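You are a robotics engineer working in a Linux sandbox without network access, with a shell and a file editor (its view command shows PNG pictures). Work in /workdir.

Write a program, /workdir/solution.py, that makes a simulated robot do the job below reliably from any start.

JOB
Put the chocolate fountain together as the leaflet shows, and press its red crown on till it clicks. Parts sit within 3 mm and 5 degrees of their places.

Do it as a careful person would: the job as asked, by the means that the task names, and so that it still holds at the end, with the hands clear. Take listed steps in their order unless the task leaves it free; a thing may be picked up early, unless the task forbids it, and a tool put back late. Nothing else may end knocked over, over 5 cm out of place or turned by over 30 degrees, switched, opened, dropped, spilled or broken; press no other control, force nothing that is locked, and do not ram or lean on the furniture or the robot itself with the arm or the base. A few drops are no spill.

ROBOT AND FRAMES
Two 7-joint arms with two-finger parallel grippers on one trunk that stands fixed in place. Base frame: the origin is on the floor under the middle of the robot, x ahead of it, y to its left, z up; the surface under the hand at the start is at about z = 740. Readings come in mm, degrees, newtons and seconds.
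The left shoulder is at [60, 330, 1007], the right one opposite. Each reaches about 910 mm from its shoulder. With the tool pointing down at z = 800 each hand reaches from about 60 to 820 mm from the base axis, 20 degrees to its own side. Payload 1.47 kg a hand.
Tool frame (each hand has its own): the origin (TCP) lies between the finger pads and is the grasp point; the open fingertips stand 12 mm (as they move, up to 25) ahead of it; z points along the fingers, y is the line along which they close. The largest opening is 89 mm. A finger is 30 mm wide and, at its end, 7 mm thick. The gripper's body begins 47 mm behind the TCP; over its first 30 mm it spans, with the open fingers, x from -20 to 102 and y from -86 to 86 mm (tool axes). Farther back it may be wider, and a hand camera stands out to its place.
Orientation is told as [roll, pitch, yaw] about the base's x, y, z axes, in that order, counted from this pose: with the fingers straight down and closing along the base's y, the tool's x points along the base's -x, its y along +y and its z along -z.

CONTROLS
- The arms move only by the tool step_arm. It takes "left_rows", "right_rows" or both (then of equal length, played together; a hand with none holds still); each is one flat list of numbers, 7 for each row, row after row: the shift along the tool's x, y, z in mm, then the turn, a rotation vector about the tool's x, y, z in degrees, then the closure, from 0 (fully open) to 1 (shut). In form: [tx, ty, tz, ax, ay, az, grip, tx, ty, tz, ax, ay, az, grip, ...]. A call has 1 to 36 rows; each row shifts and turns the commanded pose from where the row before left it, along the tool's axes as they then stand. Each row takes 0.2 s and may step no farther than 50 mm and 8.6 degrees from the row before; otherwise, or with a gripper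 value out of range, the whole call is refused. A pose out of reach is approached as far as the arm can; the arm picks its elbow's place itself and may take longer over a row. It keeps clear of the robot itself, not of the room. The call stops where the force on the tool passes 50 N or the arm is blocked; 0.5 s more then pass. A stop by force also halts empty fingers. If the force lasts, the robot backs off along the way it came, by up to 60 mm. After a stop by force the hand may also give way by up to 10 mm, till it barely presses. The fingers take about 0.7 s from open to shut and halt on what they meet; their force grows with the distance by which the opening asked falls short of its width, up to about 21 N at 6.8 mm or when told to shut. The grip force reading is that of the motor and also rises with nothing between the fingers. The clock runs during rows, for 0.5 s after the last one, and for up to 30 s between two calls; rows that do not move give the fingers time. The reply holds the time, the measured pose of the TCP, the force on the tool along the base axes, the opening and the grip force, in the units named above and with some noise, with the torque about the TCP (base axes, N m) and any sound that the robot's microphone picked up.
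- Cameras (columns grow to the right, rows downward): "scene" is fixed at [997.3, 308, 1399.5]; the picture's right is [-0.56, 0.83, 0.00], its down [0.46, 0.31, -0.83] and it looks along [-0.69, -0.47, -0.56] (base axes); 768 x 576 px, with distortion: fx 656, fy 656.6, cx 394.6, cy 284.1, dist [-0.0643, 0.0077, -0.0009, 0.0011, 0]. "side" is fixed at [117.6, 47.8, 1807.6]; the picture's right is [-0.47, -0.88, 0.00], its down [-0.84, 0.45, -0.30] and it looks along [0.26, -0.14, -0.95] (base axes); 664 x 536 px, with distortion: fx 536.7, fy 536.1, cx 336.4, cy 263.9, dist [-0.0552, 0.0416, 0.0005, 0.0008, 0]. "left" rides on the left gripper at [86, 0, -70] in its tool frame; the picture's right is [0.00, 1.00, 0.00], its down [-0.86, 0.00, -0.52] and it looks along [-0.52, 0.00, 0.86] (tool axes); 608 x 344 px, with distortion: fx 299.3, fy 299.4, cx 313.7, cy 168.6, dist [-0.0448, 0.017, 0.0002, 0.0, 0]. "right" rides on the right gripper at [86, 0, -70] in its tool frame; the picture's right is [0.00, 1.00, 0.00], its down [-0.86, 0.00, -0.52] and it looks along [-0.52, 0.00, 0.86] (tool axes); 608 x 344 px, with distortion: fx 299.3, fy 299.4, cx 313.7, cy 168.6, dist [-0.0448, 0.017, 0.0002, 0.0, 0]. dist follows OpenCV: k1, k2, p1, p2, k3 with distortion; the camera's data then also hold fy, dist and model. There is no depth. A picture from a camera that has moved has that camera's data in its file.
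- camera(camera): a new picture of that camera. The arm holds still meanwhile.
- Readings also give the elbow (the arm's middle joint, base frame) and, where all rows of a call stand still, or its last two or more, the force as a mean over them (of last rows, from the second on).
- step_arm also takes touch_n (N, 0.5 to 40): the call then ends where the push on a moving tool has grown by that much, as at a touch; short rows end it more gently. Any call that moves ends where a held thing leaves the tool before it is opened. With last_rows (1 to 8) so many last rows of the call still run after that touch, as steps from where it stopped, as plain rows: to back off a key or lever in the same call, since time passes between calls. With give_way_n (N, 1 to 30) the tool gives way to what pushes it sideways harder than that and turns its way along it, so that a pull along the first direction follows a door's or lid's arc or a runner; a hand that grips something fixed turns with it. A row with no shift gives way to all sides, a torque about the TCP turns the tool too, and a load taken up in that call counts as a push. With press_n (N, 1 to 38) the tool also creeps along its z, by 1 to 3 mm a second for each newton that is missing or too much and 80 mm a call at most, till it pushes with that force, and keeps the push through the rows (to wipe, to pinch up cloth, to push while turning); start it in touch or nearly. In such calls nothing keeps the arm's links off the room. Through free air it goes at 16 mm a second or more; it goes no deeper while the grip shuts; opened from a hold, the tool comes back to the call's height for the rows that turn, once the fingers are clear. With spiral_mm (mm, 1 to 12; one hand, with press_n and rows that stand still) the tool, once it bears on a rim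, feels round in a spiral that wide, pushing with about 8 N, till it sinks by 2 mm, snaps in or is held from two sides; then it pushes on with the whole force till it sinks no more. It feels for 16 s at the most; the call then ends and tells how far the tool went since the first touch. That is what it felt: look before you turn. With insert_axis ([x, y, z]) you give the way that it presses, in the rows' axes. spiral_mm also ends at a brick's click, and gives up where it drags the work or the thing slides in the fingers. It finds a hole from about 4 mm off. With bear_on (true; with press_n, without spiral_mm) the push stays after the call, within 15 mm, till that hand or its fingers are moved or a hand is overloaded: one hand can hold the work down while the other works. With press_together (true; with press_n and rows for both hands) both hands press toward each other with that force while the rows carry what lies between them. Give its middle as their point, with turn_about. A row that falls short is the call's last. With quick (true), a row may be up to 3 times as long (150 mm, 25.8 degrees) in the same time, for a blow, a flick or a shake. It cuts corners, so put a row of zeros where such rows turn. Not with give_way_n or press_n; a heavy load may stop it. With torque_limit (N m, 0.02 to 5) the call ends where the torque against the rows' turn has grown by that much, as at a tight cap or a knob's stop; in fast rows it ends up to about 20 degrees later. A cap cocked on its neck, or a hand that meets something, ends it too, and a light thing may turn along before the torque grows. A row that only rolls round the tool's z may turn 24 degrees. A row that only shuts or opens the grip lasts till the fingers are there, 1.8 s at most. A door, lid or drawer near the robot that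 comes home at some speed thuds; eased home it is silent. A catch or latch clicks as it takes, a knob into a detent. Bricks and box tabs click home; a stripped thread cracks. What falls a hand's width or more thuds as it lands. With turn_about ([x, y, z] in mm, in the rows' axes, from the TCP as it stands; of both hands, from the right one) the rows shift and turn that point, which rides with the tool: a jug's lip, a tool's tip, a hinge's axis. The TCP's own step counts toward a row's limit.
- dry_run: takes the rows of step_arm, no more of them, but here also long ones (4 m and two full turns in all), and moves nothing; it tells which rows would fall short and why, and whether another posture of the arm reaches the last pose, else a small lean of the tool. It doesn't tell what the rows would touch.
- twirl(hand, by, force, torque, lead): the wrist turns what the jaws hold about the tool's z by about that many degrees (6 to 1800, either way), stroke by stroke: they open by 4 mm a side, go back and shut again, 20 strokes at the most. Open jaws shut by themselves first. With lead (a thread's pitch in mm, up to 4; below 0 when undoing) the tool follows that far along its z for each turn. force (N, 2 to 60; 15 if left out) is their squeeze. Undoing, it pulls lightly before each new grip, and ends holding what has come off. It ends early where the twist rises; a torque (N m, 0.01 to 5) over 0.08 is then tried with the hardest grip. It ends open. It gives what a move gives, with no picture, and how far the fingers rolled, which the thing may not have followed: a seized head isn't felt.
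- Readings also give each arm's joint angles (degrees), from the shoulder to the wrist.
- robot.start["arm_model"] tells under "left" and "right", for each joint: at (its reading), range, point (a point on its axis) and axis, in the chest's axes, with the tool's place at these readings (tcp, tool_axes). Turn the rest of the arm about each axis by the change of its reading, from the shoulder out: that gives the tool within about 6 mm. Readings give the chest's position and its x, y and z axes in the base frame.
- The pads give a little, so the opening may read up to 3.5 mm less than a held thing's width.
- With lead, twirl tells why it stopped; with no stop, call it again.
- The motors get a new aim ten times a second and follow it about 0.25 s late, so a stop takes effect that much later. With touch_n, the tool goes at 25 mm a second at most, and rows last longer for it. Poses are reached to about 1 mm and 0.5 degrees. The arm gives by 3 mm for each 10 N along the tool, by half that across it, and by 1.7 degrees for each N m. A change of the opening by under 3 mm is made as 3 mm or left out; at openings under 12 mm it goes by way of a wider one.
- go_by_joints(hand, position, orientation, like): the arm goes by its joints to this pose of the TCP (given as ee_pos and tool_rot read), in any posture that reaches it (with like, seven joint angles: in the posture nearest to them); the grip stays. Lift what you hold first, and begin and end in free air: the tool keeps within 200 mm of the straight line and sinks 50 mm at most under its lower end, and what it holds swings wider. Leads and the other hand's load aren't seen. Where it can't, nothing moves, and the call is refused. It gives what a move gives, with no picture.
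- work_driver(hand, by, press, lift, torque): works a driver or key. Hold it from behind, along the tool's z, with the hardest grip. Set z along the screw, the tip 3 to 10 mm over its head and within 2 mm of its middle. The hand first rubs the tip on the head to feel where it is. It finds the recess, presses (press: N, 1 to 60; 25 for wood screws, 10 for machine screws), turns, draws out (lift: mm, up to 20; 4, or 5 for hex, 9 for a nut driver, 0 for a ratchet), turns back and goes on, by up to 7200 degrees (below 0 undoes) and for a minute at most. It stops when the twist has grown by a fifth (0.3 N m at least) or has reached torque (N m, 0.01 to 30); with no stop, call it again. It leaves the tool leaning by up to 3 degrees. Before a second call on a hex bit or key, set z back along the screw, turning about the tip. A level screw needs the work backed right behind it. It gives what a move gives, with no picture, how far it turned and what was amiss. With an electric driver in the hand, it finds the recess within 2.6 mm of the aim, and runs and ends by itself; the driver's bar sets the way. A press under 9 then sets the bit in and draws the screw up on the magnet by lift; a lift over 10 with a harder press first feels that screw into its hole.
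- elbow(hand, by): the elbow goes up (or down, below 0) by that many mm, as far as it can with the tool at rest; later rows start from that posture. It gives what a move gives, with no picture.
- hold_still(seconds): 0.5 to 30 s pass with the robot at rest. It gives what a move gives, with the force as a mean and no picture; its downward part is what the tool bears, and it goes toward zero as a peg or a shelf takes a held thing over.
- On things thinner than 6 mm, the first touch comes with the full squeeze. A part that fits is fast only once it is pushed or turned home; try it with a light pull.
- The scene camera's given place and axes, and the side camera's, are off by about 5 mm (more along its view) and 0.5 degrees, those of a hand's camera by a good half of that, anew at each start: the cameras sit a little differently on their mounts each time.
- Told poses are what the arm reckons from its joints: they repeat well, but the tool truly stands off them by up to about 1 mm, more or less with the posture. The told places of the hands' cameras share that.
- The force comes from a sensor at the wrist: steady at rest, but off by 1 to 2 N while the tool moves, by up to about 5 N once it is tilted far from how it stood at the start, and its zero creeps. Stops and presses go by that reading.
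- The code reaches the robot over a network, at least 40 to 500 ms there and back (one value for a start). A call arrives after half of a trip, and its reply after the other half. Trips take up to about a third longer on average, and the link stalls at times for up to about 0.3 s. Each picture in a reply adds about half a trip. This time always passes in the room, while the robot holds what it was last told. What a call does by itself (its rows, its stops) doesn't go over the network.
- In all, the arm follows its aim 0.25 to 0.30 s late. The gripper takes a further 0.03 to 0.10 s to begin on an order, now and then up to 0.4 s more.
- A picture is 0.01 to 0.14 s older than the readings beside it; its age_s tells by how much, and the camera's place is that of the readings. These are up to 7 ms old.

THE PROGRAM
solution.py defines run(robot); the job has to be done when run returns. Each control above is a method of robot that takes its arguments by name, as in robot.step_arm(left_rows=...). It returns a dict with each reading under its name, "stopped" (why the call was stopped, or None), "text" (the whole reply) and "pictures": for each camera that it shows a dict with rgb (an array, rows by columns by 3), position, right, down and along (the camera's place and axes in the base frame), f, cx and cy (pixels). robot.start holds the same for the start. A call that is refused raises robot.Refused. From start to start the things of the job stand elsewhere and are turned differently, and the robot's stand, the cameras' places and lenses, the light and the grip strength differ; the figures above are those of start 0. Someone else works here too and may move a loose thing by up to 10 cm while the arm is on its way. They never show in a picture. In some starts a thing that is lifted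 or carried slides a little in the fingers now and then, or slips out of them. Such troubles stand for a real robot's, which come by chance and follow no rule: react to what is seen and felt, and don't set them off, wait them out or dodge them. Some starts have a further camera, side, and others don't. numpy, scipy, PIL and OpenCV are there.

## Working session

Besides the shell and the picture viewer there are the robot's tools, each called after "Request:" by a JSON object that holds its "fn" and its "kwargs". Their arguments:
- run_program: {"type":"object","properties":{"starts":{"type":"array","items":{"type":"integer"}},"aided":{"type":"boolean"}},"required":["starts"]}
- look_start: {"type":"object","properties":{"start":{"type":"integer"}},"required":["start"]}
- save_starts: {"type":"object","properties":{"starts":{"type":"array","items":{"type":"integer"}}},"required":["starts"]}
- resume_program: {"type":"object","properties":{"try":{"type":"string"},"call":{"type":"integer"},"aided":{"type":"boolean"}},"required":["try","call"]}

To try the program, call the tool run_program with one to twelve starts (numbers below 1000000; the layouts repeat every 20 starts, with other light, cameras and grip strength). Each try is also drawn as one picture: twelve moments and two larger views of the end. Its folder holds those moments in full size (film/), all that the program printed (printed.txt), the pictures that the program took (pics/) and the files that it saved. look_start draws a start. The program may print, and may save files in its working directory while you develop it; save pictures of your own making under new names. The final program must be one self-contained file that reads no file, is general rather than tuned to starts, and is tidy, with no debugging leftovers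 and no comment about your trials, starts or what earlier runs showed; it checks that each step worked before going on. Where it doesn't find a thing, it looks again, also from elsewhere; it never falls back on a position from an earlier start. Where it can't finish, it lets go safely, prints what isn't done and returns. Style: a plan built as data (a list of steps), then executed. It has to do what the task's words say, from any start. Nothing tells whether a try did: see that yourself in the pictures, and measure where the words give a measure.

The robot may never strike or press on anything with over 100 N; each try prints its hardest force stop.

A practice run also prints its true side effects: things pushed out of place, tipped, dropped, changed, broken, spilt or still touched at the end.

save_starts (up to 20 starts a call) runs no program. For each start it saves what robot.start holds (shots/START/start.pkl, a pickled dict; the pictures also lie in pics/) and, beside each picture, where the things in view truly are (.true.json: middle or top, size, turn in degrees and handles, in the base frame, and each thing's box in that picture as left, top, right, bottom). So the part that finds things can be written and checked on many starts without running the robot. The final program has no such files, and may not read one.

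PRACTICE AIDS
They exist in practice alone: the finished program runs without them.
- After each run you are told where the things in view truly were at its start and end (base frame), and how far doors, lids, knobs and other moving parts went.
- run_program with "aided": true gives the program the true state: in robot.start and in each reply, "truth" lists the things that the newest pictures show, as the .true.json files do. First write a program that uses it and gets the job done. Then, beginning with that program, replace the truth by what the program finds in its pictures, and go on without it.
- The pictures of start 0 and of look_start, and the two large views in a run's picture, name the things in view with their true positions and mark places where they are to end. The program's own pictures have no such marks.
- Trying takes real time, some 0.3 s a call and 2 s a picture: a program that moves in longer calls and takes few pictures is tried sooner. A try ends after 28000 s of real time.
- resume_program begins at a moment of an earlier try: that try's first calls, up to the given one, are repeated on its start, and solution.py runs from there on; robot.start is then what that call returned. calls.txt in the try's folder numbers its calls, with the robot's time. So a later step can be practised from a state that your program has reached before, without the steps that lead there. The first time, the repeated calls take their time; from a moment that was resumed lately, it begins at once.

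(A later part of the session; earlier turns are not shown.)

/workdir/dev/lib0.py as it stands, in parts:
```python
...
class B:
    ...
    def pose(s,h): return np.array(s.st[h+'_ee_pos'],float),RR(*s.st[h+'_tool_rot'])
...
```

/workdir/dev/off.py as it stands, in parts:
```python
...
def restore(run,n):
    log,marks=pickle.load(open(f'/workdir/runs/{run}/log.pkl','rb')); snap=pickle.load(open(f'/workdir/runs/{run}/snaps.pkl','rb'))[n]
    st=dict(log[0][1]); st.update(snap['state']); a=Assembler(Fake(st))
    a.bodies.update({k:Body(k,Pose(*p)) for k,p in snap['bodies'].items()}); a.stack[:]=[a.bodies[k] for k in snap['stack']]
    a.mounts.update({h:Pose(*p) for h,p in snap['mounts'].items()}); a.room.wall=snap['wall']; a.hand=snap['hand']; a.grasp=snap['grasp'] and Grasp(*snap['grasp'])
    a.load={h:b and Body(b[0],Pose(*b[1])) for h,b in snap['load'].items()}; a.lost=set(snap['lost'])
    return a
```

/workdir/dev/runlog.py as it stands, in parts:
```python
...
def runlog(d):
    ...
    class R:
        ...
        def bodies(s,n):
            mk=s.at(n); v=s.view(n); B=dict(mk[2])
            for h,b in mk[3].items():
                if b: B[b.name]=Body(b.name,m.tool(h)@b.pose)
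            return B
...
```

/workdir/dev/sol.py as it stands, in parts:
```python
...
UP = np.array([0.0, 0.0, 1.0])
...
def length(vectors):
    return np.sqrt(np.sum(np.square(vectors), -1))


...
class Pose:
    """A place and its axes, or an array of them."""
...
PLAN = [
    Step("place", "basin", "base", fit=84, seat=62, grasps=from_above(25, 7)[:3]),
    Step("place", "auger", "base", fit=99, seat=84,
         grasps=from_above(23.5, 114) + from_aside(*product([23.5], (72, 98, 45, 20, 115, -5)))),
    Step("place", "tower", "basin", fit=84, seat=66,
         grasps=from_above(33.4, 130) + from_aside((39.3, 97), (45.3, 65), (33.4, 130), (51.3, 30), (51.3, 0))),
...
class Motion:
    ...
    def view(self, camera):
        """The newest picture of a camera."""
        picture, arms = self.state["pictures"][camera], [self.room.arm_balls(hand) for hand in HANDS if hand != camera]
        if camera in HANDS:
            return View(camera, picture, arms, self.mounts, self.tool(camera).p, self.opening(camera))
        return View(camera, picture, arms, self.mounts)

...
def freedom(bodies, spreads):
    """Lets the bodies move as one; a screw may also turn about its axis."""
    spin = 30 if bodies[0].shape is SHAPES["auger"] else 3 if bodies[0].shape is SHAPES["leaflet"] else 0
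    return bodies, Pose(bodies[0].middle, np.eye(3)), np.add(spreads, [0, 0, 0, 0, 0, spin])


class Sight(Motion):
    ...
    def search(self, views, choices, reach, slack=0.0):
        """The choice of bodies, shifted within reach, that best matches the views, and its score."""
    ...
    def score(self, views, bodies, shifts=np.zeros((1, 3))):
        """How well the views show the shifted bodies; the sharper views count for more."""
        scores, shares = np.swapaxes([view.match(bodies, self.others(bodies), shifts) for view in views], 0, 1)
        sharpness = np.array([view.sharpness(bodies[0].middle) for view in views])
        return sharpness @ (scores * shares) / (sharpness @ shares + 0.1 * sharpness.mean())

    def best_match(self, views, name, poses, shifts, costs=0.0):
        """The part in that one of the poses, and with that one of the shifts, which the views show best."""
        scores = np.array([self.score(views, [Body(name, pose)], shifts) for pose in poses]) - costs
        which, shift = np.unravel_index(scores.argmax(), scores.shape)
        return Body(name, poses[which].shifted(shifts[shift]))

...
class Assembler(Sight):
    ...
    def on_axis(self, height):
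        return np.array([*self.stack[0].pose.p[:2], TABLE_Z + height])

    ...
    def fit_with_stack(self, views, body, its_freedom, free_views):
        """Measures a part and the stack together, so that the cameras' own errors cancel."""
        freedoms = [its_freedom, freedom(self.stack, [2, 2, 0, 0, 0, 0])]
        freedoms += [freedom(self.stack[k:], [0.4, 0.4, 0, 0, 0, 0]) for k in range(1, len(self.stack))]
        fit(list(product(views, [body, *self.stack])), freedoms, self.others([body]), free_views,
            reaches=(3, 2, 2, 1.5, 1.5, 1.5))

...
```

```bash
cd /workdir && cat src/j_work.py
```

```text
# ---------------------------------------------------------------------------------------------------- assembling

HOVER = 100.0
LIFT = 70.0
ABOVE = 22.0
NEAR_AXIS = 60.0
PECKS = ring(0.3 * np.sqrt(np.arange(15)), 0, 2.4 * np.arange(15))
PRESSES = (12, 18, 26, 34)
TOLERANCE = 3.0
LEAN_TOLERANCE = 5.0
ATTEMPTS = 8
DETOUR = 1000.0


class Assembler(Sight):
    """Carries out the steps of the plan. hand, grasp: those of the step under way."""

    def __init__(self, robot):
        super().__init__(robot)
        self.hand, self.grasp, self.pressed = HANDS[0], None, set()

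    def note(self, *words):
        pass

    def on_axis(self, height):
        return np.array([*self.stack[0].pose.p[:2], TABLE_Z + height])

    def off_axis(self, point):
        return length((point - self.on_axis(0))[:2])

    def above(self, step, height):
        """The point at that height on the axis of the part that takes the step's part."""
        return np.array([*self.bodies[step.onto].pose.p[:2], TABLE_Z + height])

    @property
    def summit(self):
        """The height of the fountain so far."""
        return max(body.top[2] for body in self.stack) - TABLE_Z

    @property
    def held(self):
        """The pose of the part in the fingers."""
        return self.tool(self.hand) @ self.load[self.hand].pose

    @property
    def height(self):
        return self.held.p[2] - TABLE_Z

    @staticmethod
    def tools_for(held, points, axis=UP):
        """The tool's poses, for each point one for each bearing, in which the held part has its bottom there."""
        points = np.atleast_2d(points)
        bearings = BEARINGS + np.degrees(np.arctan2(axis[1], axis[0]))
        R = aligning(UP, axis) @ about_vertical(np.tile(bearings, len(points)))
        return Pose(np.repeat(points, len(BEARINGS), 0), R) @ held.inverse()

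    def nearest_tool(self, held, point, axis=UP):
        """Of those poses, the one that takes the least turn from the present one."""
        R = self.orders[self.hand].R
        R = aligning(R @ held.axis, axis) @ R
        return Pose(point - R @ held.p, R)

    def picking(self, hand, step, grasp, avoid=None):
        pose = self.bodies[step.part].pose
        grips = self.tools_for(grasp.held, pose.p, pose.axis)
        track = [grips.shifted(-HOVER * grips.axis), grips, grips.shifted(LIFT * UP)]
        near = [step.part, "peg"] + [body.name for body in self.stack if self.off_axis(pose.p) < 15]
        return self.room.postures(hand, track, hand_balls(grasp.opening), [near, near], avoid=avoid), track[0]

    def placing(self, hand, step, grasp, held, avoid=None):
        heights = (self.summit + ABOVE, step.seat + grasp.short)
        track = [self.tools_for(held, self.on_axis(height)) for height in heights]
        touching = [[step.part], [step.part] + [body.name for body in self.stack if not grasp.aside]]
        return self.room.postures(hand, track, hand_balls(grasp.opening), touching, avoid=avoid), track[0]

    def choose(self, step):
        """The hand and grasp that suit both ends of the way best, and the arm's postures there.

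        A grasp that only gets at the part is the last resort: with it, the part is put where there is more room.
        """
        best, across = (np.inf,), self.bodies[step.part].pose.p[1] - self.stack[0].pose.p[1]
        for grasp in step.grasps:
            for hand, arm in self.room.arms.items():
                cost = grasp.cost + max(-arm.side * across, 0) / 8
                if cost < best[0] and (picks := self.picking(hand, step, grasp, [])[0]):
                    ends = picks[:1] + self.placing(hand, step, grasp, grasp.held, [])[0][:1]
                    cost += sum(way[0] for way in ends) + DETOUR * (len(ends) == 1)
                    if cost < best[0]:
                        best = cost, hand, grasp, np.vstack([way[2] for way in ends])
        if len(best) == 1:
            raise Setback(f"no hand can get at the {step.part}")
        return best[1:]

    def stand_by(self, avoid):
        """Puts the idle hand where it sees the fountain and is out of the other's way."""
        room, hand, point = self.room, other_hand(self.hand), self.on_axis(140)
        sight = (self.tool(hand) @ CAMERA).inward(point)
        clear = room.gaps(hand, room.joints[hand][None], self.tool_balls(hand), avoid=avoid)[0]
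        if clear.min() < 10 or length(sight[:2]) > 0.25 * sight[2] or not 300 < sight[2] < 520:
            self.look_at(hand, point, 380, -room.arms[hand].side * 80, 30, np.vstack([avoid, room.joints[self.hand]]))

    def pick(self, step):
        hand, body = self.hand, self.bodies[step.part]
        self.grip(hand, self.grasp.opening)
        self.travel(hand, *self.picking(hand, step, self.grasp))
        for back, stride, touch_n in ((25, 20, 8), (0, 4, 5), (0, 2, 5)):
            view = self.look(hand)
            if not self.confirm([view], self.together(step.part)):
                self.lost.add(step.part)
            self.check_table(view)
            if self.lost:
                raise Setback(f"the {min(self.lost)} isn't where it was")
            goal = self.nearest_tool(self.grasp.held, body.pose.p, body.pose.axis)
            if self.move(hand, goal.shifted(-back * goal.axis), stride, touch_n=touch_n):
                self.lost.add(step.part)
                raise Setback(f"the hand met something on its way to the {step.part}")
        self.note("at grip", goal.p - self.tool(hand).p)
        self.grip(hand, 0)
        self.note("closed", self.opening(hand), self.force(hand))
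        if abs(self.opening(hand) - self.grasp.width) > 3.5:
            self.lost.add(step.part)
            raise Setback(f"the fingers didn't get the {step.part}")
        pose, self.clicks = self.tool(hand).inverse() @ self.bodies.pop(step.part).pose, 0
        self.load[hand] = Body(step.part, Pose(pose.p * [1, 0, 1], pose.R))
        self.rise()
        self.see_load(step, [self.look(hand)])

    def rise(self):
        """Lifts the hand clear of the table's things, and what it holds off the fountain."""
        tool, height, load = self.tool(self.hand), LIFT, self.load[self.hand]
        if self.off_axis(tool.p) < NEAR_AXIS:
            top = max(body.top[2] for body in self.bodies.values() if self.off_axis(body.pose.p) < NEAR_AXIS)
            height = max(top + ABOVE - (self.held.p[2] if load else tool.p[2] - 35), 30 if load else LIFT)
        for _ in range(2):
            if not self.move(self.hand, tool.shifted(height * UP), 8):
                break

    @property
    def holds(self):
        return self.load[self.hand] is not None and abs(self.opening(self.hand) - self.grasp.width) < 5

    def check_held(self, step):
        if not self.holds:
            raise Setback(f"the {step.part} has left the fingers")

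    def look_around(self):
        """Pictures from the working hand and, from two sides, of the fountain."""
        return [self.look(camera) for camera in (self.hand, other_hand(self.hand), "scene")]

    def find_stack(self, views):
        """Corrects where the stack stands by a fine search, which the double edges of rims can't mislead."""
        shifts = grid(span(7, 0.7), span(7, 0.7), [0])
        for part in self.stack:
            part.pose = Pose(self.on_axis(part.pose.p[2] - TABLE_Z), part.pose.R)
        scores = self.score(views, self.stack, shifts) - 0.002 * length(shifts)
        self.note("find stack", scores.max(), shifts[scores.argmax()])
        if scores.max() < LIKELY:
            self.lost.add("base")
            raise Setback("the fountain isn't where it was")
        for part in self.stack:
            part.pose = part.pose.shifted(shifts[scores.argmax()])

    def fit_with_stack(self, views, body, its_freedom, free_views):
        """Measures a part and the stack together, so that the cameras' own errors cancel."""
        freedoms = [its_freedom, freedom(self.stack, [2, 2, 0, 0, 0, 0])]
        freedoms += [freedom(self.stack[k:], [0.4, 0.4, 0, 0, 0, 0]) for k in range(1, len(self.stack))]
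        fit(list(product(views, [body, *self.stack])), freedoms, self.others([body]), free_views,
            reaches=(3, 2, 2, 1.5, 1.5, 1.5))

    def see_load(self, step, views):
        """Measures how the part sits in the fingers and, given more views than the hand's own, the stack."""
        self.check_held(step)
        load, tool = self.load[self.hand], views[0].tool
        pads = tool.shifted(10 * tool.axis)
        level, down = grid(span(8, 1.0), span(14, 1.0)).T
        slides = np.outer(level, np.cross(tool.R[:, 1], self.held.axis)) - np.outer(down, self.held.axis)
        pivots = grid([0], span(step.sway, 3.0), [0])
        poses = [pads @ Pose(ORIGIN.p, R) @ pads.inverse() @ tool @ load.pose for R in turn(pivots)]
        costs = 0.01 * np.abs(level) + 0.005 * (np.abs(down) + length(pivots)[:, None])
        body = self.best_match(views, load.name, poses, slides, costs)
        in_fingers = [body], pads, [2, 0.15, 2, 0.3, step.sway / 5, 0.3]
        fit([(views[0], body)], [in_fingers], self.others([body]))
        self.note("slide", load.name, body.pose.p - self.held.p)
        load.pose = tool.inverse() @ body.pose
        if views[1:]:
            self.find_stack(views)
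            self.fit_with_stack(views, body, in_fingers, views[1:])
            load.pose = tool.inverse() @ body.pose
            self.note("stack", step.onto, self.bodies[step.onto].pose.p, [view.offset for view in views[1:]])
        self.note("load", load.name, self.score(views, [body])[0], body.pose.lean)

    def bring(self, point, stride=1.5, touch_n=4):
        """Moves the held part's bottom to the point, upright; tells whether it got there without a touch."""
        return not self.move(self.hand, self.nearest_tool(self.load[self.hand].pose, point), stride, touch_n=touch_n)

    def push(self, force):
        down = self.tool(self.hand).R.T @ -UP
        self.play(self.hand, np.zeros((8, 6)), press_n=force, insert_axis=down.tolist())
        self.note_order(self.hand, None)

    def wrench(self):
        """The force on the held part, and the torque about its bottom in N mm."""
        force, torque = self.force(self.hand), np.array(self.state[f"{self.hand}_torque"])
        return np.array([force, 1000 * torque - np.cross(self.held.p - self.tool(self.hand).p, force)])

    def feel(self, step, free):
        """Rests the caught part on what it has met; what is felt then tells which way it has to go."""
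        self.push(3)
        force, torque = (self.wrench() - free) * [1, 1, 0]
        self.note("feel", force, np.cross(UP, torque), self.height)
        if length(force) > 1.5:
            return unit(force)
        return unit(np.cross(UP, torque)) * (-1 if step.nests else 1) * (length(torque) > 25)

    def lower(self, step, depth):
        """Lets the part down to the depth. Where it catches, it is tried again a little to the side that is felt.

        Once well on its bearer, a part that keeps sticking in the hand slides home better by itself.
        """
        gate, aside = step.fit, np.zeros(3)
        self.bring(self.above(step, self.summit + 10), 3)
        self.play(self.hand, np.zeros((3, 6)))
        free = self.wrench()
        if gate < self.summit - 20:
            if not self.bring(self.above(step, gate + 10)):
                gate = self.height
            self.see_load(step, self.look_around())
        for count, peck in enumerate(PECKS, 1):
            self.bring(self.above(step, gate + 3) + aside + peck, 3)
            self.note("gate", self.held.p - self.above(step, gate), aside + peck)
            if self.bring(self.above(step, gate - 4) + aside + peck, 0.5, 2) and self.height < gate - 1.5:
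                self.bring(self.above(step, depth - 2) + aside + peck)
            self.check_held(step)
            if self.height > depth + 2.5 and abs(self.height - gate) > 2.5:
                self.see_load(step, self.look_around())
            self.note("lower", self.held.p - self.above(step, depth), self.force(self.hand))
            if self.height < depth + 2.5 or count > 3 and self.height < step.fit - 5:
                return
            aside, gate = aside + 0.6 * self.feel(step, free), self.height
            self.move(self.hand, self.tool(self.hand).shifted(3 * UP))
            if count % 5 == 0:
                self.move(self.hand, self.tool(self.hand).shifted(12 * UP), 3, touch_n=4)
                self.see_load(step, self.look_around())
                aside = np.zeros(3)
        raise Setback(f"the {step.part} won't go down")

    def release(self, step):
        pose = self.held
        self.grip(self.hand, self.grasp.opening)
        self.load[self.hand], self.bodies[step.part] = None, Body(step.part, pose)
        self.rise()

    def inspect(self, step):
        """Measures where the part has come to rest; it is one of the stack if that is its seat."""
        body, views = self.bodies[step.part], self.look_around()
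        self.stack[:] = [part for part in self.stack if part is not body]
        self.find_stack(views)
        seated = Pose(self.on_axis(step.seat), aligning(body.pose.axis, UP) @ body.pose.R)
        heights = np.outer(np.arange(-3, self.summit - step.seat + 3), UP)
        body.pose = self.best_match(views, step.part, [seated], heights, 0.001 * heights[:, 2]).pose
        self.fit_with_stack(views, body, freedom([body], [2, 2, 3, 2, 2, 0]), views)
        self.note("seated", step.part, body.pose.p - self.on_axis(step.seat), body.pose.lean, self.score(views, [body])[0])
        if self.score(views, [body])[0] < LIKELY:
            self.lost.add(step.part)
            raise Setback(f"the {step.part} isn't on the fountain")
        if not self.accept(step):
            raise Setback(f"the {step.part} doesn't sit right")

    def accept(self, step):
        """Counts the part to the stack if it is on its seat, and tells whether it is."""
        body = self.bodies[step.part]
        miss = length(body.pose.p - self.above(step, step.seat + step.proud))
        if miss < TOLERANCE and body.pose.lean < LEAN_TOLERANCE:
            body.pose = Pose(self.on_axis(step.seat), aligning(body.pose.axis, UP) @ body.pose.R)
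            self.stack.append(body)
        return body in self.stack

    def carry_low(self, step):
        """Takes the held part low over the table to a free spot beside the fountain, and from there up and over it."""
        hand, radius = self.hand, SHAPES[step.part].radius
        spots = self.on_axis(LIFT + 10) + ring(self.stack[0].shape.radius + radius + 30, 0, np.radians(BEARINGS))
        costs = length(spots - self.held.p) / 4 + 60 * (spots[:, 0] < 270)
        for body in self.bodies.values():
            if body not in self.stack and body.name != "leaflet":
                costs += 30 * ramp(length((spots - body.middle)[:, :2]) - body.shape.radius - radius, 10, -20)
        over, home = (np.tile(self.on_axis(height), (len(spots), 1))
                      for height in (self.summit + ABOVE, step.seat + self.grasp.short))
        beside = spots * [1, 1, 0] + over * UP
        stages = [spots, (spots + beside) / 2, *np.linspace(beside, over, 5), home]
        track = [self.tools_for(self.load[hand].pose, points) for points in stages]
        balls = np.vstack([hand_balls(self.grasp.opening), self.tool_balls(hand)])
        ways = self.room.postures(hand, track, balls, [[part.name for part in self.stack]],
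                                  np.repeat(costs, len(BEARINGS)), margin=12)
        self.note("carry", ways[0][0] if ways else None, self.off_axis(self.held.p))
        which = self.travel(hand, ways, track[0])
        if self.move(hand, track[2][which]) or self.move(hand, track[-2][which]):
            raise Setback(f"the {step.part} didn't get over the fountain")

    def carry(self, step):
        """Brings the held part over the fountain, by the low way where there is one."""
        ways, goals = self.placing(self.hand, step, self.grasp, self.load[self.hand].pose)
        if not ways:
            raise Setback(f"the {step.part} has to be gripped afresh")
        if self.height < self.summit:
            with suppress(NoWay):
                return self.carry_low(step)
        self.travel(self.hand, ways, goals)

    def place(self, step):
        if not self.holds:
            if self.accept(step):
                return
            self.hand, self.grasp, postures = self.choose(step)
            self.note("choose", step.part, self.hand, self.grasp.tilt)
            self.stand_by(postures)
            self.pick(step)
        elif ways := self.placing(self.hand, step, self.grasp, self.load[self.hand].pose, [])[0]:
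            self.stand_by(ways[0][2])
        self.carry(step)
        self.see_load(step, self.look_around())
        self.lower(step, step.seat + step.proud + self.grasp.short)
        if self.off_axis(self.held.p) > 1:
            self.bring(self.on_axis(self.height + 0.5), 1, 3)
        self.release(step)
        self.inspect(step)

    def press(self, step):
        """Presses on the part's rim with the fingertips, harder each time, till it clicks."""
        grasp = next(grasp for grasp in step.grasps if grasp.tilt == self.grasp.tilt)
        hand, held = self.hand, grasp.held
        self.grip(hand, grasp.width)
        which = self.travel(hand, *self.placing(hand, step, grasp, held))
        self.find_stack(self.look_around())
        self.move(hand, self.tools_for(held, self.on_axis(step.seat + 10))[which], 6, touch_n=4)
        self.move(hand, self.tools_for(held, self.on_axis(step.seat - 2))[which], 2, touch_n=3)
        for force in PRESSES:
            if not self.clicks:
                self.push(force)
            self.note("press", force, (self.tool(hand) @ held).p - self.on_axis(step.seat), self.force(hand), self.clicks)
        self.rise()
        self.inspect(step)
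        if not self.clicks:
            raise Setback(f"the {step.part} didn't click")
        self.pressed.add(step.part)

    def set_down(self, step):
        """Puts the held part on the table where there is room: upright if the grasp allows it, or as it is held."""
        hand, load, held = self.hand, self.load[self.hand], self.held
        spots = grid(np.arange(320, 640, 40), self.room.middle + span(320, 40), [TABLE_Z])
        space = np.min([length((spots - body.middle)[:, :2]) - body.shape.radius for body in self.bodies.values()], 0)
        costs = length(spots - held.p) / 5 - np.minimum(space, 130)
        spots = np.repeat(spots[np.argsort(costs)[:3]], len(BEARINGS), 0)
        for R in (aligning(held.axis, UP) @ held.R, held.R):
            tools = load.shape.resting(spots, about_vertical(np.tile(BEARINGS, 3)) @ R) @ load.pose.inverse()
            track = [tools.shifted(LIFT * UP), tools]
            if ways := self.room.postures(hand, track, hand_balls(self.grasp.opening)):
                break
        goal = tools[self.travel(hand, ways, track[0])]
        self.see_load(step, [self.look(hand)])
        self.move(hand, goal.shifted(15 * UP), 6, touch_n=6)
        self.move(hand, goal.shifted(-10 * UP), 1, touch_n=2)
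        self.release(step)

    def recover(self, step):
        """Gets the hand clear after a setback. A part that it still holds is put down, to be gripped afresh."""
        self.play(self.hand, np.zeros((3, 6)))
        if self.holds:
            self.rise()
            if not self.lost:
                self.set_down(step)
        elif self.load[self.hand]:
            self.note("slipped", step.part, self.held.p)
            self.release(step)
            if self.off_axis(self.bodies[step.part].pose.p) < NEAR_AXIS:
                self.inspect(step)
            else:
                self.lost.add(step.part)
        else:
            self.grip(self.hand, self.grasp.opening)
            self.rise()

    def is_done(self, step):
        return self.bodies.get(step.part) in self.stack and (step.action == "place" or step.part in self.pressed)

    def pending(self, plan):
        return [step for step in plan if not self.is_done(step)]

    def carry_out(self, plan):
        """Works at the first step that isn't done, till none is left."""
        actions, attempts = {"place": self.place, "press": self.press}, dict.fromkeys(plan, 0)
        while self.pending(plan):
            step = self.pending(plan)[0]
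            attempts[step] += 1
            if attempts[step] > ATTEMPTS:
                raise Setback(f"{ATTEMPTS} attempts to {step.action} the {step.part} have failed")
            try:
                self.find_lost(self.hand, step.part)
                actions[step.action](step)
            except Setback as setback:
                print(f"Trying again: {setback}.")
                with suppress(Setback):
                    self.recover(step)

    def withdraw(self, plan):
        """Puts down what the hand may still hold, and takes it away from the fountain."""
        hand = self.hand
        with suppress(Setback, self.robot.Refused):
            if self.load[hand]:
                self.set_down(self.pending(plan)[0])
            if self.stack:
                self.look_at(hand, self.on_axis(140), 380, self.room.arms[hand].side * -80, 30)
```

```bash
cd /workdir && cat src/f_arms.py
```

```text
# -------------------------------------------------------------------------------------------------------- arms

# For each link, balls (ahead, outward, up, radius) about the shoulder that enclose it when all joints read zero.
LINK_BALLS = [
    [(0, 0, 0, 52), (0, -35, 0, 50)],
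    [(0, -95, 0, 50), (0, -92, 65, 50), (0, -88, 125, 48), (0, -10, 130, 50), (0, 0, 180, 47)],
    [(2, 0, 235, 48), (25, -5, 280, 48), (52, -5, 293, 48), (52, 35, 293, 48)],
    [(52, 95, 293, 46), (15, 88, 335, 46), (-25, 72, 378, 46), (-25, 5, 378, 46), (-25, 0, 430, 46),
     (-25, 0, 480, 46)],
    [(-25, 35, 525, 38), (-25, 72, 580, 34), (-25, 68, 635, 42)],
    [(-25, 15, 635, 44), (-25, -25, 635, 44), (-65, 0, 630, 44), (-101, 0, 622, 44), (-101, 0, 680, 40)],
]
LINK_DOUBT = 10.0
PALM_BALLS = [(0, -30, -70, 23), (0, 0, -70, 23), (0, 30, -70, 23), (0, -25, -100, 30), (0, 25, -100, 30),
              (0, -18, -130, 36), (0, 18, -130, 36), (0, 0, -168, 42), (-40, -12, -92, 19), (-40, 12, -92, 19),
              (-40, 0, -108, 21), (92, 0, -80, 19), (68, 0, -103, 13), (48, 0, -117, 14)]


def hand_balls(opening):
    """Balls (x, y, z, radius) in the tool's frame that enclose the hand."""
    inner, tip = opening / 2, fingertip(opening)
    finger = ([(x, inner + 4, tip - 4, 4) for x in (-11, 0, 11)]
              + [(x, inner + 7, tip - back, 7) for x in (-8, 8) for back in (15, 28)]
              + [(0, inner + 13, tip - 42, 14), (0, inner / 2 + 36, -40, 17), (0, inner / 2 + 44, -60, 20)])
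    return np.vstack([PALM_BALLS, finger, np.multiply(finger, [1, -1, 1, 1])])


class Arm:
    """One arm's kinematics; joint angles come as arrays with seven of them in the last axis."""

    def __init__(self, start, hand):
        model = start["arm_model"][hand]
        chest = Pose(np.array(start["chest position"], float), np.array(start["chest axes"], float).T)
        self.rest, self.limits = np.array(model["at"]), np.array(model["range"]).T
        self.points, self.axes = chest.outward(np.array(model["point"])), unit(np.array(model["axis"]) @ chest.R.T)
        self.crosses = np.cross(np.eye(3), self.axes[:, None])
        self.tool_at_rest = chest @ Pose(np.array(model["tcp"]), turn(turn_vector(np.array(model["tool_axes"]).T)))
        self.shoulder, self.side = self.points[0], np.sign(model["point"][0][1])
        self.centres = [link.inward(np.array(balls)[:, :3] * [1, self.side, 1] @ chest.R.T + self.shoulder)
                        for link, balls in zip(self.links(np.zeros(7)), LINK_BALLS)]
        self.radii = np.vstack(LINK_BALLS)[:, 3] + LINK_DOUBT

    def links(self, joints):
        """How each link has moved from where the model tells it."""
        angles, links = np.radians(joints - self.rest)[..., None, None], [ORIGIN]
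        for k, (cross, point) in enumerate(zip(self.crosses, self.points)):
            R = np.eye(3) + np.sin(angles[..., k, :, :]) * cross + (1 - np.cos(angles[..., k, :, :])) * (cross @ cross)
            links.append(links[-1] @ Pose(point - R @ point, R))
        return links[1:]

    def tool(self, joints):
        return self.links(joints)[-1] @ self.tool_at_rest

    def balls(self, joints, tool_balls):
        """Centres and radii of the arm's balls, followed by those that ride on the tool."""
        links = self.links(joints)
        centres = [link.outward(points) for link, points in zip(links, self.centres)]
        centres.append((links[-1] @ self.tool_at_rest).outward(tool_balls[:, :3]))
        return np.concatenate(centres, -2), np.concatenate([self.radii, tool_balls[:, 3]])

    def jacobian(self, joints):
        links = self.links(joints)
        tool = links[-1] @ self.tool_at_rest
        axes = np.stack([link.R @ axis for link, axis in zip(links, self.axes)], -2)
        levers = np.stack([tool.p - link.p - link.R @ point for link, point in zip(links, self.points)], -2)
        return tool, np.concatenate([np.cross(axes, levers) / 300, axes], -1)

    def solve(self, goal, joints, rounds):
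        """Moves the joints by least steps, as step_arm does, to the goal; also tells which got there."""
        for _ in range(rounds):
            tool, slopes = self.jacobian(joints)
            twist = np.cross(tool.R, goal.R, axis=-2).sum(-1) / 2
            miss = np.concatenate([(goal.p - tool.p) / 300, twist], -1)
            normal = np.swapaxes(slopes, -1, -2) @ slopes + 3e-4 * np.eye(6)
            step = np.degrees(slopes @ np.linalg.solve(normal, miss[..., None]))[..., 0]
            joints = joints + step / np.maximum(length(step) / 30, 1)[..., None]
        tool = self.tool(joints)
        return joints, (length(goal.p - tool.p) < 1) & (np.abs(goal.R - tool.R).max((-1, -2)) < 0.01)

    def strain(self, joints):
        """The cost of standing near the joints' limits, near a singular posture, or with the wrist bent back."""
        room = np.minimum(joints - self.limits[0], self.limits[1] - joints).min(-1)
        agility = np.linalg.svd(self.jacobian(joints)[1], compute_uv=False)[..., -1]
        cost = 30 * ramp(room, 25, 6) + 40 * ramp(agility, 0.3, 0.1) + 35 * (joints[..., 5] < 0)
        return np.where((room > 6) & (joints[..., 3] > 35) & (joints[..., 5] < 140) & (agility > 0.08), cost, np.inf)


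# -------------------------------------------------------------------------------------------------------- room

TABLE_WIDTH = 880.0
WALL_GAP = 10.0
WAY_MARGIN = 22.0


class Room:
    """What the arms must keep clear of, and the planning of their postures and ways.

    The table stands against a wall on its right and has an armchair on its left.
    """

    def __init__(self, start):
        self.arms = {hand: Arm(start, hand) for hand in HANDS}
        self.joints = {hand: np.array(start[f"{hand}_joint angles"]) for hand in HANDS}
        self.pole = np.array(start["chest position"][:2]) + [-80, 0]
        self.bodies, self.floor = {}, TABLE_Z
        self.random = np.random.default_rng(0)
        centres, radii = self.arm_balls("right")
        self.wall = np.min(centres[:, 1] - radii)

    @property
    def middle(self):
        """The y of the table's middle."""
        return self.wall + WALL_GAP + TABLE_WIDTH / 2

    @contextmanager
    def keeping_above(self, height):
        """While it isn't known where everything stands, the arms stay above all of it."""
        self.floor = TABLE_Z + height
        try:
            yield
        finally:
            self.floor = TABLE_Z

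    def arm_balls(self, hand, postures=None):
        postures = np.array([self.joints[hand]] if postures is None else postures)
        centres, radii = self.arms[hand].balls(postures, hand_balls(FULL_OPENING))
        return centres.reshape(-1, 3), np.tile(radii, len(postures))

    def distance(self, points, ignore=()):
        """How far the points are from the furniture and the things on the table."""
        chair = self.wall + WALL_GAP + TABLE_WIDTH
        distance = np.minimum.reduce([points[..., 2] - np.where(points[..., 0] > 200, self.floor, TABLE_Z),
                                      points[..., 1] - self.wall,
                                      box_distance(points, [430, chair, 0], [1500, chair + 900, 990]),
                                      length(points[..., :2] - self.pole) - 30])
        for body in self.bodies.values():
            if body.name not in ignore:
                near = length(points - body.middle) < body.shape.reach + 140
                distance[near] = np.minimum(distance[near], body.shape.distance(body.pose.inward(points[near])))
        return distance

    def gaps(self, hand, joints, tool_balls, ignore=(), avoid=None):
        """The free space about each ball of the arm; what rides on the tool may touch the ignored bodies.

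        avoid: postures of the other arm to keep clear of, in place of the one that it has.
        """
        arm = self.arms[hand]
        centres, radii = arm.balls(joints, tool_balls)
        count = len(arm.radii)
        distance = np.concatenate([self.distance(centres[..., :count, :]),
                                   self.distance(centres[..., count:, :], ignore)], -1)
        for other, stand in self.arms.items():
            first = count - 8 if other == hand else 0
            column = np.hypot(length(centres[..., first:, :2] - stand.shoulder[:2]),
                              np.maximum(centres[..., first:, 2] - stand.shoulder[2], 0)) - 70
            distance[..., first:] = np.minimum(distance[..., first:], column)
            if other != hand and (avoid is None or len(avoid)):
                others, sizes = self.arm_balls(other, avoid)
                apart = cdist(centres.reshape(-1, 3), others) - sizes - 15
                distance = np.minimum(distance, apart.min(1).reshape(distance.shape))
        return distance - radii

    def postures(self, hand, track, tool_balls, touching=(), costs=0.0, margin=0.0, avoid=None):
        """Ways to follow one of the tracks, the best first: (cost, which track, joints at each of its poses).

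        track: the tool's successive poses, each an array with one entry for each alternative.
        touching: for the last poses, the names of the bodies that the tool may touch there.
        """
        arm, count = self.arms[hand], len(track[0].p)
        stages = list(zip(track, [()] * (len(track) - len(touching)) + list(touching)))
        spare = np.min([(self.distance(poses.outward(tool_balls[:, :3]), ignore) - tool_balls[:, 3]).min(1)
                        for poses, ignore in stages], 0)
        costs = np.broadcast_to(costs, count)
        which = np.array([k for k in np.argsort(costs, kind="stable") if spare[k] > margin][:72], int)
        which = np.repeat(which, max(10, 500 // (len(which) + 1)))
        if len(which) == 0:
            return []
        bearing = np.degrees(np.arctan2(*(track[0].p[which] - arm.shoulder)[:, 1::-1].T))
        joints = [0, -10, 0, 110, 0, 70, 0] + self.random.normal(size=(len(which), 7)) * [10, 20, 10, 20, 50, 25, 120]
        joints[:, :3] += np.outer(self.random.uniform(-100, 100, len(which)), [1, 0, -1])
        joints[:, 0] -= bearing
        joints[::8] = self.joints[hand]
        joints, reached = arm.solve(track[0][which], joints, 25)
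        ways, which = (joints[reached, None] + 180) % 360 - 180, which[reached]
        burden = np.zeros(len(which))
        for poses, ignore in stages:
            joints, reached = arm.solve(poses[which], ways[:, -1], 5)
            gaps = self.gaps(hand, joints, tool_balls, ignore, avoid)
            arm_gap, tool_gap = gaps[:, :len(arm.radii)].min(1), gaps[:, len(arm.radii):].min(1)
            cost = arm.strain(joints) + 60 * ramp(arm_gap, 50, 0) ** 2 + 40 * ramp(tool_gap, 20, 0) ** 2
            burden = np.maximum(burden, cost)
            good = (reached & (arm_gap > 0) & (tool_gap > margin) & np.isfinite(burden)
                    & (np.abs(joints - ways[:, -1]).max(1) < 45))
            ways, which, burden = np.hstack([ways, joints[:, None]])[good], which[good], burden[good]
        cost = burden + costs[which] + 0.12 * length(ways[:, 0] - self.joints[hand])
        return [(cost[k], which[k], ways[k, 1:]) for k in np.argsort(cost)]

    def is_open(self, hand, start, goal, tool_balls, axis):
        """Whether the straight way between two postures is free, and keeps the held part's axis near upright."""
        joints = np.linspace(start, goal, int(np.abs(goal - start).max() / 2.5) + 3)
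        gaps = self.gaps(hand, joints, tool_balls)
        if np.any(gaps < np.minimum(WAY_MARGIN, np.minimum(gaps[0], gaps[-1]) - 2)):
            return False
        if axis is None:
            return True
        rise = (self.arms[hand].tool(joints).R @ axis)[:, 2]
        return rise.min() > min(np.cos(np.radians(18)), rise[0] - 0.02, rise[-1] - 0.02)

    def route(self, hand, goal, tool_balls, axis=None):
        """Postures to pass through, on straight ways in joint space, to the goal; None if none are found."""
        arm, start = self.arms[hand], self.joints[hand]
        if self.is_open(hand, start, goal, tool_balls, axis):
            return [goal]
        share = np.clip(self.random.uniform(-0.2, 1.2, (300, 1)), 0, 1)
        scatter = self.random.normal(size=(300, 7)) * self.random.uniform(0, 30, (300, 1))
        joints = start + share * (goal - start) + scatter
        tools = arm.tool(joints).shifted(np.outer(self.random.uniform(0, 220, 300), UP))
        if axis is not None:
            tools.R = aligning(tools.R @ axis, UP) @ tools.R
        joints, reached = arm.solve(tools, joints, 12)
        good = reached & np.isfinite(arm.strain(joints)) & (self.gaps(hand, joints, tool_balls).min(1) > WAY_MARGIN)
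        nodes = np.vstack([start, goal, joints[good]])
        apart = cdist(nodes, nodes)
        weights, checked = apart + apart ** 2 / 400 + 30, set()
        while len(checked) < 250:
            before = dijkstra(weights, indices=1, return_predecessors=True)[1]
            if before[0] < 0:
                break
            way = [0]
            while way[-1] != 1:
                way.append(before[way[-1]])
            for a, b in zip(way, way[1:]):
                if (a, b) not in checked and not self.is_open(hand, nodes[a], nodes[b], tool_balls, axis):
                    weights[a, b] = weights[b, a] = 0
                checked.add((a, b))
            if all(weights[a, b] for a, b in zip(way, way[1:])):
                return list(nodes[way[1:]])
        return None
```

```bash
cd /workdir && cat dev/off.py dev/runlog.py dev/dbg.py dev/s2.py dev/inj.py dev/s3.py dev/s4.py dev/ed.py; cat dev/t20.py; ls runs | tail -25
```

```text
# an Assembler restored from a snapshot, without a robot
from vis import *
def restore(run,n):
    log,marks=pickle.load(open(f'/workdir/runs/{run}/log.pkl','rb')); snap=pickle.load(open(f'/workdir/runs/{run}/snaps.pkl','rb'))[n]
    st=dict(log[0][1]); st.update(snap['state']); a=Assembler(Fake(st))
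    a.bodies.update({k:Body(k,Pose(*p)) for k,p in snap['bodies'].items()}); a.stack[:]=[a.bodies[k] for k in snap['stack']]
    a.mounts.update({h:Pose(*p) for h,p in snap['mounts'].items()}); a.room.wall=snap['wall']; a.hand=snap['hand']; a.grasp=snap['grasp'] and Grasp(*snap['grasp'])
    a.load={h:b and Body(b[0],Pose(*b[1])) for h,b in snap['load'].items()}; a.lost=set(snap['lost'])
    return a
from vis import *
def runlog(d):
    log,marks=pickle.load(open(glob.glob(f'/workdir/runs/{d}*/log.pkl')[0],'rb'))
    m=Motion(Fake(log[0][1])); V=[None]
    P=lambda p:Pose(*p)
    M=[(i,w,{n:Body(n,P(p)) for n,p in B.items()},{h:b and Body(b[0],P(b[1])) for h,b in Ld.items()},{h:P(p) for h,p in Mo.items()}) for i,w,B,Ld,Mo in marks]
    m.mounts.update(M[-1][4])
    class R:
        ns=[(st['n'],c) for c,st in log[1:]]
        motion=m; marks=M; raw=log
        def view(s,n,cam=None):
            c,st=[(c,st) for c,st in log[1:] if st['n']==n and cam in(None,c)][0]
            st=dict(st); p=dict(st['pictures'][c]); p['rgb']=cv2.imdecode(p['rgb'],1); st['pictures']={c:p}
            m.state=st; m.room.joints={h:np.array(st[h+'_joint angles']) for h in HANDS}; v=m.view(c); v.n=n; v.name=c; v.st=st; return v
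        def at(s,n):
            k=[i for i,(c,st) in enumerate(log) if i and st['n']==n][-1]+1
            return ([mk for mk in M if mk[0]==k] or [mk for mk in M if mk[0]>k][:1] or M)[-1]
        def bodies(s,n):
            mk=s.at(n); v=s.view(n); B=dict(mk[2])
            for h,b in mk[3].items():
                if b: B[b.name]=Body(b.name,m.tool(h)@b.pose)
            return B
    return R()

# ---- development wrapper
import pickle, traceback
np.set_printoptions(precision=1, suppress=True, linewidth=200)
NAMES={'fountain base':'base','fountain basin':'basin','fountain auger':'auger','fountain tower':'tower','large fountain tier':'large tier','middle fountain tier':'middle tier','small fountain tier':'small tier','auger guide':'guide','fountain crown':'crown','drying peg':'peg','fountain leaflet':'leaflet'}
PP=lambda p:(p.p,p.R)
class Debug(Assembler):
    def __init__(self, robot, snap=None):
        self.n=0; self.log=[]; self.truth={}; self.marks=[]; self.snaps={}; self.lines=[]
        if snap: robot.start.update({k:v for k,v in snap['state'].items() if k not in robot.start})
        super().__init__(robot); self.keep(robot.start)
        self.log.append((None,{k:v for k,v in robot.start.items() if k not in('pictures','text')}))
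        for c in robot.start.get('pictures') or []: self.log.append((c,self.small(c,robot.start)))
        if snap:
            self.n=snap['n']; self.bodies.update({n:Body(n,Pose(*p)) for n,p in snap['bodies'].items()}); self.stack[:]=[self.bodies[n] for n in snap['stack']]
            self.mounts.update({h:Pose(*p) for h,p in snap['mounts'].items()}); self.room.wall=snap['wall']; self.closure=snap['closure']; self.lost=set(snap['lost']); self.hand=snap['hand']; self.grasp=snap['grasp'] and Grasp(*snap['grasp']); self.pressed=set(snap.get('pressed',()))
            self.load={h:b and Body(b[0],Pose(*b[1])) for h,b in snap['load'].items()}; self.clicks=snap['clicks']
    def small(self,c,st):
        d={k:v for k,v in st.items() if k not in('pictures','text','arm_model')}; p=dict(st['pictures'][c]); p['rgb']=cv2.imencode('.png',p['rgb'])[1]; d['pictures']={c:p}; d['n']=self.n; return d
    def keep(self,st):
        for t in st.get('truth') or []:
            n=NAMES.get(t['name'],t['name']); o=self.truth.get(n); self.truth[n]=t
            held=[b.name for b in self.load.values() if b]
            if o and n not in held and t['foot_top_z'][0]<790 and not o.get('held') and (length(np.subtract(o['centre'],t['centre']))>4 or abs(o['tilt']-t['tilt'])>4): self.say(f"!{self.n} MOVED {n} {o['centre']} -> {t['centre']} tilt {t['tilt']}")
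            t['held']=n in held
    def say(self,s):
        self.lines.append(s)
        if s[0]=='!' or VERBOSE: print(s)
    def call(self,control,**a):
        r=super().call(control,**a); self.n+=1
        if control=='camera': self.keep(self.state); self.log.append((a['camera'],self.small(a['camera'],self.state)))
        if r and 'as much as was asked' not in r and 'it sank' not in r: self.say(f'!{self.n} {control} STOP {r[:110]}')
        h=re.search(r'heard:.*',self.state['text'])
        if h: self.say(('' if 'snap' in h.group(0) else '!')+f'{self.n} {h.group(0)[:80]}')
        return r
    def note(self,*w):
        def f(x):
            if isinstance(x,(float,np.floating)): return f'{x:.2f}' if abs(x)<10 else f'{x:.1f}'
            if isinstance(x,np.ndarray): return '['+' '.join(f'{v:.2f}' if abs(v)<1 else f'{v:.1f}' for v in x.ravel())+']'
            if isinstance(x,(list,tuple)): return '('+' '.join(map(f,x))+')'
            return str(x)
        s=' '.join(map(f,w))
        t=self.truth.get(w[1]) if len(w)>1 and isinstance(w[1],str) else None
        if t and w[0] in('survey','confirm','again','stack','check'): s+=' err '+f(w[2][:2]-t['centre'][:2])
        if t and w[0]=='fallen': s+=' err '+f(w[2]-t['centre'])+f" tilt {t['tilt']}"
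        if t and w[0] in('seated',): s+=f" TRUE {f(np.subtract(t['centre'],self.truth['base']['centre'])[:2])} {t['foot_top_z'][0]-740} tilt {t['tilt']}"
        if t and w[0]=='load':
            for h,b in self.load.items():
                if b and b.name==w[1]: s+=' err '+f(Body(b.name,self.tool(h)@b.pose).middle-t['centre'])+f" tilt {t['tilt']}"
        self.say(f"{self.n} {self.state['clock']:.0f}s {s}")
        self.marks.append((len(self.log),w[0],{n:PP(b.pose) for n,b in self.bodies.items()},{h:b and (b.name,PP(b.pose)) for h,b in self.load.items()},{h:PP(p) for h,p in self.mounts.items()}))
        self.snap()
    def snap(self):
        self.snaps[self.n]=dict(n=self.n,bodies={n:PP(b.pose) for n,b in self.bodies.items()},stack=[b.name for b in self.stack],mounts={h:PP(p) for h,p in self.mounts.items()},wall=self.room.wall,closure=dict(self.closure),lost=set(self.lost),hand=self.hand,grasp=self.grasp and tuple(vars(self.grasp).values()),pressed=set(self.pressed),clicks=self.clicks,
            load={h:b and (b.name,PP(b.pose)) for h,b in self.load.items()},state={k:v for k,v in self.state.items() if k not in('pictures','text','truth')})
    def recover(self,step):
        self.lines.append(f'!{self.n} RECOVER {sys.exc_info()[1]}'); super().recover(step)
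    def save(self):
        pickle.dump((self.log,self.marks),open('log.pkl','wb')); pickle.dump(self.snaps,open('snaps.pkl','wb')); open('notes.txt','w').write('\n'.join(self.lines)+'\n')
import sys
VERBOSE=False
_bring=Assembler.bring
def bring(self,point,*a,**k):
    d=point-self.held.p; r=_bring(self,point,*a,**k); self.lines.append(f"{self.n} bring {self.load[self.hand].name} by {np.round(d,1)} miss {np.round(self.held.p-point,2)} lean {self.held.lean:.2f} {'' if r else 'STOP'}"); return r
Debug.bring=bring
def run(robot):
    global ATTEMPTS
    ATTEMPTS=8
    a=Debug(robot)
    try:
        a.survey()
        for n,b in a.bodies.items(): a.note('survey',n,b.pose.p)
        a.note('mounts',[(p.p,turn_vector(p.R)) for p in a.mounts.values()],a.room.wall)
        a.carry_out(PLAN)
        print('DONE')
    except Setback as e: a.say(f'!GAVE UP {e}')
    except Exception: a.say('!'+traceback.format_exc()[-600:])
    a.save()
    a.withdraw(PLAN)

# drops chosen parts once, on purpose, to exercise the recovery
_carry=Debug.carry
DONE=set()
def carry(a,step):
    name=step.part
    if name in DROPS and name not in DONE:
        DONE.add(name); h=a.hand; rng=np.random.default_rng(int(abs(a.state['left_ee_pos'][0]*1000)))
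        d=ring(1,0,rng.uniform(0,6.28))
        while name in('auger','tower') and (d[1]>0.2 or a.held.p[0]+150*d[0]>800): d=ring(1,0,rng.uniform(0,6.28))
        if name=='tower':
            a.move(h,a.tool(h).shifted(-69*UP),8); a.grip(h,70); a.move(h,a.tool(h).shifted(8*UP),8)
            y=a.tool(h).R[:,1]; p=a.tool(h).p
            y=max((y,-y),key=lambda y:min(a.room.distance(np.outer(np.arange(40,200,20),y)+[p[0],p[1],800],['peg']).min(),40)-(p[0]+150*y[0]>790)*50-(p[1]+200*y[1]>330)*50)
            a.move(h,a.tool(h).shifted(110*y),8); a.move(h,a.tool(h).shifted(70*UP),15)
        elif name in('auger','guide'):
            R=turn(np.cross(UP,d)*{'auger':14,'tower':50,'guide':50}[name])@a.tool(h).R
            a.move(h,Pose(a.held.p+(30*d if name=='auger' else 0)-10*UP-R@a.load[h].pose.p,R))
        else:
            near=[b for b in a.bodies.values() if b.name not in('leaflet','peg','auger','tower') and b not in a.stack[1:] and (b.name!='base' or name in('basin',))]
            b=min(near,key=lambda b:length(b.middle-a.held.p)+rng.uniform(0,100))
            p=b.pose.p+d*rng.uniform(.3,.85)*(b.shape.radius+SHAPES[name].radius); p[2]=max(810,b.top[2]+25)
            T=[a.tools_for(a.load[h].pose,p)]
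            a.travel(h,a.room.postures(h,T,a.tool_balls(h)),T[0])
        a.grip(h,89); a.play(h,np.zeros((5,6))); a.grip(h,0); a.say(f'!{a.n} INJECTED drop of {name}')
        raise Setback('injected')
    return _carry(a,step)
Debug.carry=carry
_say=Debug.say
Debug.say=lambda self,s:_say(self,'!'+s if ' fallen ' in s else s.lstrip('!') if 'MOVED' in s or 'heard' in s else s)
DROPS={'auger','tower'}
def run(robot):
    global ATTEMPTS
    ATTEMPTS=6
    a=Debug(robot)
    try:
        a.survey()
        a.carry_out(PLAN[:3])
        print('DONE')
    except Setback as e: a.say(f'!GAVE UP {e}')
    except Exception: a.say('!'+traceback.format_exc()[-600:])
    a.save()
DROPS={'basin','large tier','middle tier','small tier','crown','guide'}
def run(robot):
    global ATTEMPTS
    ATTEMPTS=5
    a=Debug(robot)
    try:
        a.survey()
        a.carry_out(PLAN)
        print('DONE')
    except Setback as e: a.say(f'!GAVE UP {e}')
    except Exception: a.say('!'+traceback.format_exc()[-600:])
    a.save()
import os,glob
def sub(f,a,b,n=1):
    fs=[g for g in sorted(glob.glob('/workdir/src/*.py')) if a in open(g).read()]
    g=os.path.join('/workdir/src',f); g=g if g in fs else fs[0] if len(fs)==1 else None
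    assert g,(f,fs,a); s=open(g).read(); open(g,'w').write(s.replace(a,b) if n==0 else s.replace(a,b,n))
import glob,re,sys,collections
import numpy as np
D=collections.defaultdict(list)
for f in sorted(sum([glob.glob(f'/workdir/runs/{p}*/notes.txt') for p in sys.argv[1:]],[])):
    r=f.split('/')[-2][-3:]
    for l in open(f):
        m=re.match(r'(\d+) \d+s (survey|confirm|check) ([a-z ]+) \[.*?\] (\S+)(?: \S+)? err \[(.*?)\]',l)
        if m and length(m[5])<12 if (length:=lambda s:np.linalg.norm(np.array(s.split(),float))) and m else 0: D[m[2],m[3]].append((float(m[4]),r,m[1]))
        m=re.match(r'(\d+) \d+s seated ([a-z ]+) \[(.*?)\] (\S+) (\S+)',l)
        if m:
            v=np.array(m[3].split(),float); D['seatscore',m[2]].append((float(m[5]),r,m[1])); D['seatmiss',m[2]].append((-round(np.linalg.norm(v),1),r,m[1])); D['seatlean',m[2]].append((-float(m[4]),r,m[1]))
        m=re.match(r'(\d+) \d+s find stack (\S+)',l)
        if m: D['stack',''].append((float(m[2]),r,m[1]))
        m=re.match(r'(\d+) \d+s load ([a-z ]+) (\S+)',l)
        if m: D['load',m[2]].append((float(m[3]),r,m[1]))
for k in sorted(D): v=sorted(D[k]); print(*k,len(v),'med',v[len(v)//2][0],'worst',' '.join(f'{a}@{b}:{c}' for a,b,c in v[:3]))
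036_start77
036_start78
037_start75
037_start76
037_start77
037_start78
038_start79
038_start80
038_start81
038_start82
039_start79
039_start81
039_start82
039_start83
039_start84
040_start85
040_start86
040_start87
040_start88
040_start89
040_start90
040_start91
040_start92
040_start93
040_start94
```

```bash
cd /workdir && cat > dev/t21.py <<'EOF'
# the score of a part that is not there yet, at its seat, in the pictures of the inspection before
from runlog import *
from off import restore
import sys,re
for d in sorted(glob.glob('/workdir/runs/040_start*'))[:int(sys.argv[1])]:
    run=d.split('/')[-1]; R=runlog(run); out=[]
    seats=[(int(l.split()[0]),l) for l in open(d+'/notes.txt') if ' seated ' in l]
    for n,l in seats:
        a=restore(run,n); name=re.search(r'seated ([a-z ]+) \[',l)[1]
        k=max(i for i,s in enumerate(PLAN) if s.part==name)
        if k+1>=len(PLAN): out.append('guide there %s'%l.split(']')[1].split()[1]); continue
        step=PLAN[k+1]; views=[R.view(m) for m in (n-2,n-1,n)]
        for v in views: v.mounts=a.mounts
        if a.bodies[name] not in a.stack: a.stack.append(a.bodies[name])
        body=a.bodies[step.part]
        seated=Pose(a.on_axis(step.seat),np.eye(3)); heights=np.outer(np.arange(-3,a.summit-step.seat+3),UP)
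        body.pose=a.best_match(views,step.part,[seated],heights,0.001*heights[:,2]).pose
        a.fit_with_stack(views,body,freedom([body],[2,2,3,2,2,0]),views)
        out.append(f'{step.part[:6]} {a.score(views,[body])[0]:.2f}@{length(body.pose.p-a.on_axis(step.seat)):.0f}')
    print(run[-2:],' | '.join(out))
EOF
cat src/*.py > dev/sol.py; cd dev && timeout 550 python t21.py 6
```

```text
85 auger -0.02@4 | tower -0.07@31 | large  0.17@3 | middle 0.07@1 | small  0.11@3 | crown 0.02@4 | guide 0.10@1 | guide 0.21@12 | guide there 0.29
86 auger -0.01@2 | tower -0.05@65 | large  0.18@2 | middle -0.02@0 | small  0.12@2 | crown 0.02@3 | guide 0.21@13 | guide 0.21@11 | guide there 0.36
87 auger 0.01@2 | tower -0.09@25 | large  0.20@1 | middle 0.06@1 | small  0.10@1 | crown 0.02@3 | guide 0.01@3 | guide 0.19@2 | guide there 0.40
88 auger -0.01@0 | tower -0.05@30 | large  0.12@2 | middle 0.06@1 | small  0.02@2 | crown 0.02@2 | guide 0.06@0 | guide 0.08@3 | guide there 0.44
89 auger 0.00@4 | tower 0.02@142 | large  0.19@3 | middle 0.09@2 | small  0.13@1 | crown 0.03@4 | guide 0.06@4 | guide 0.12@2 | guide there 0.35
90 auger -0.02@3 | tower -0.05@28 | large  0.17@2 | middle 0.05@1 | small  0.07@2 | crown 0.04@5 | guide -0.02@3 | guide 0.24@11 | guide there 0.39
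```

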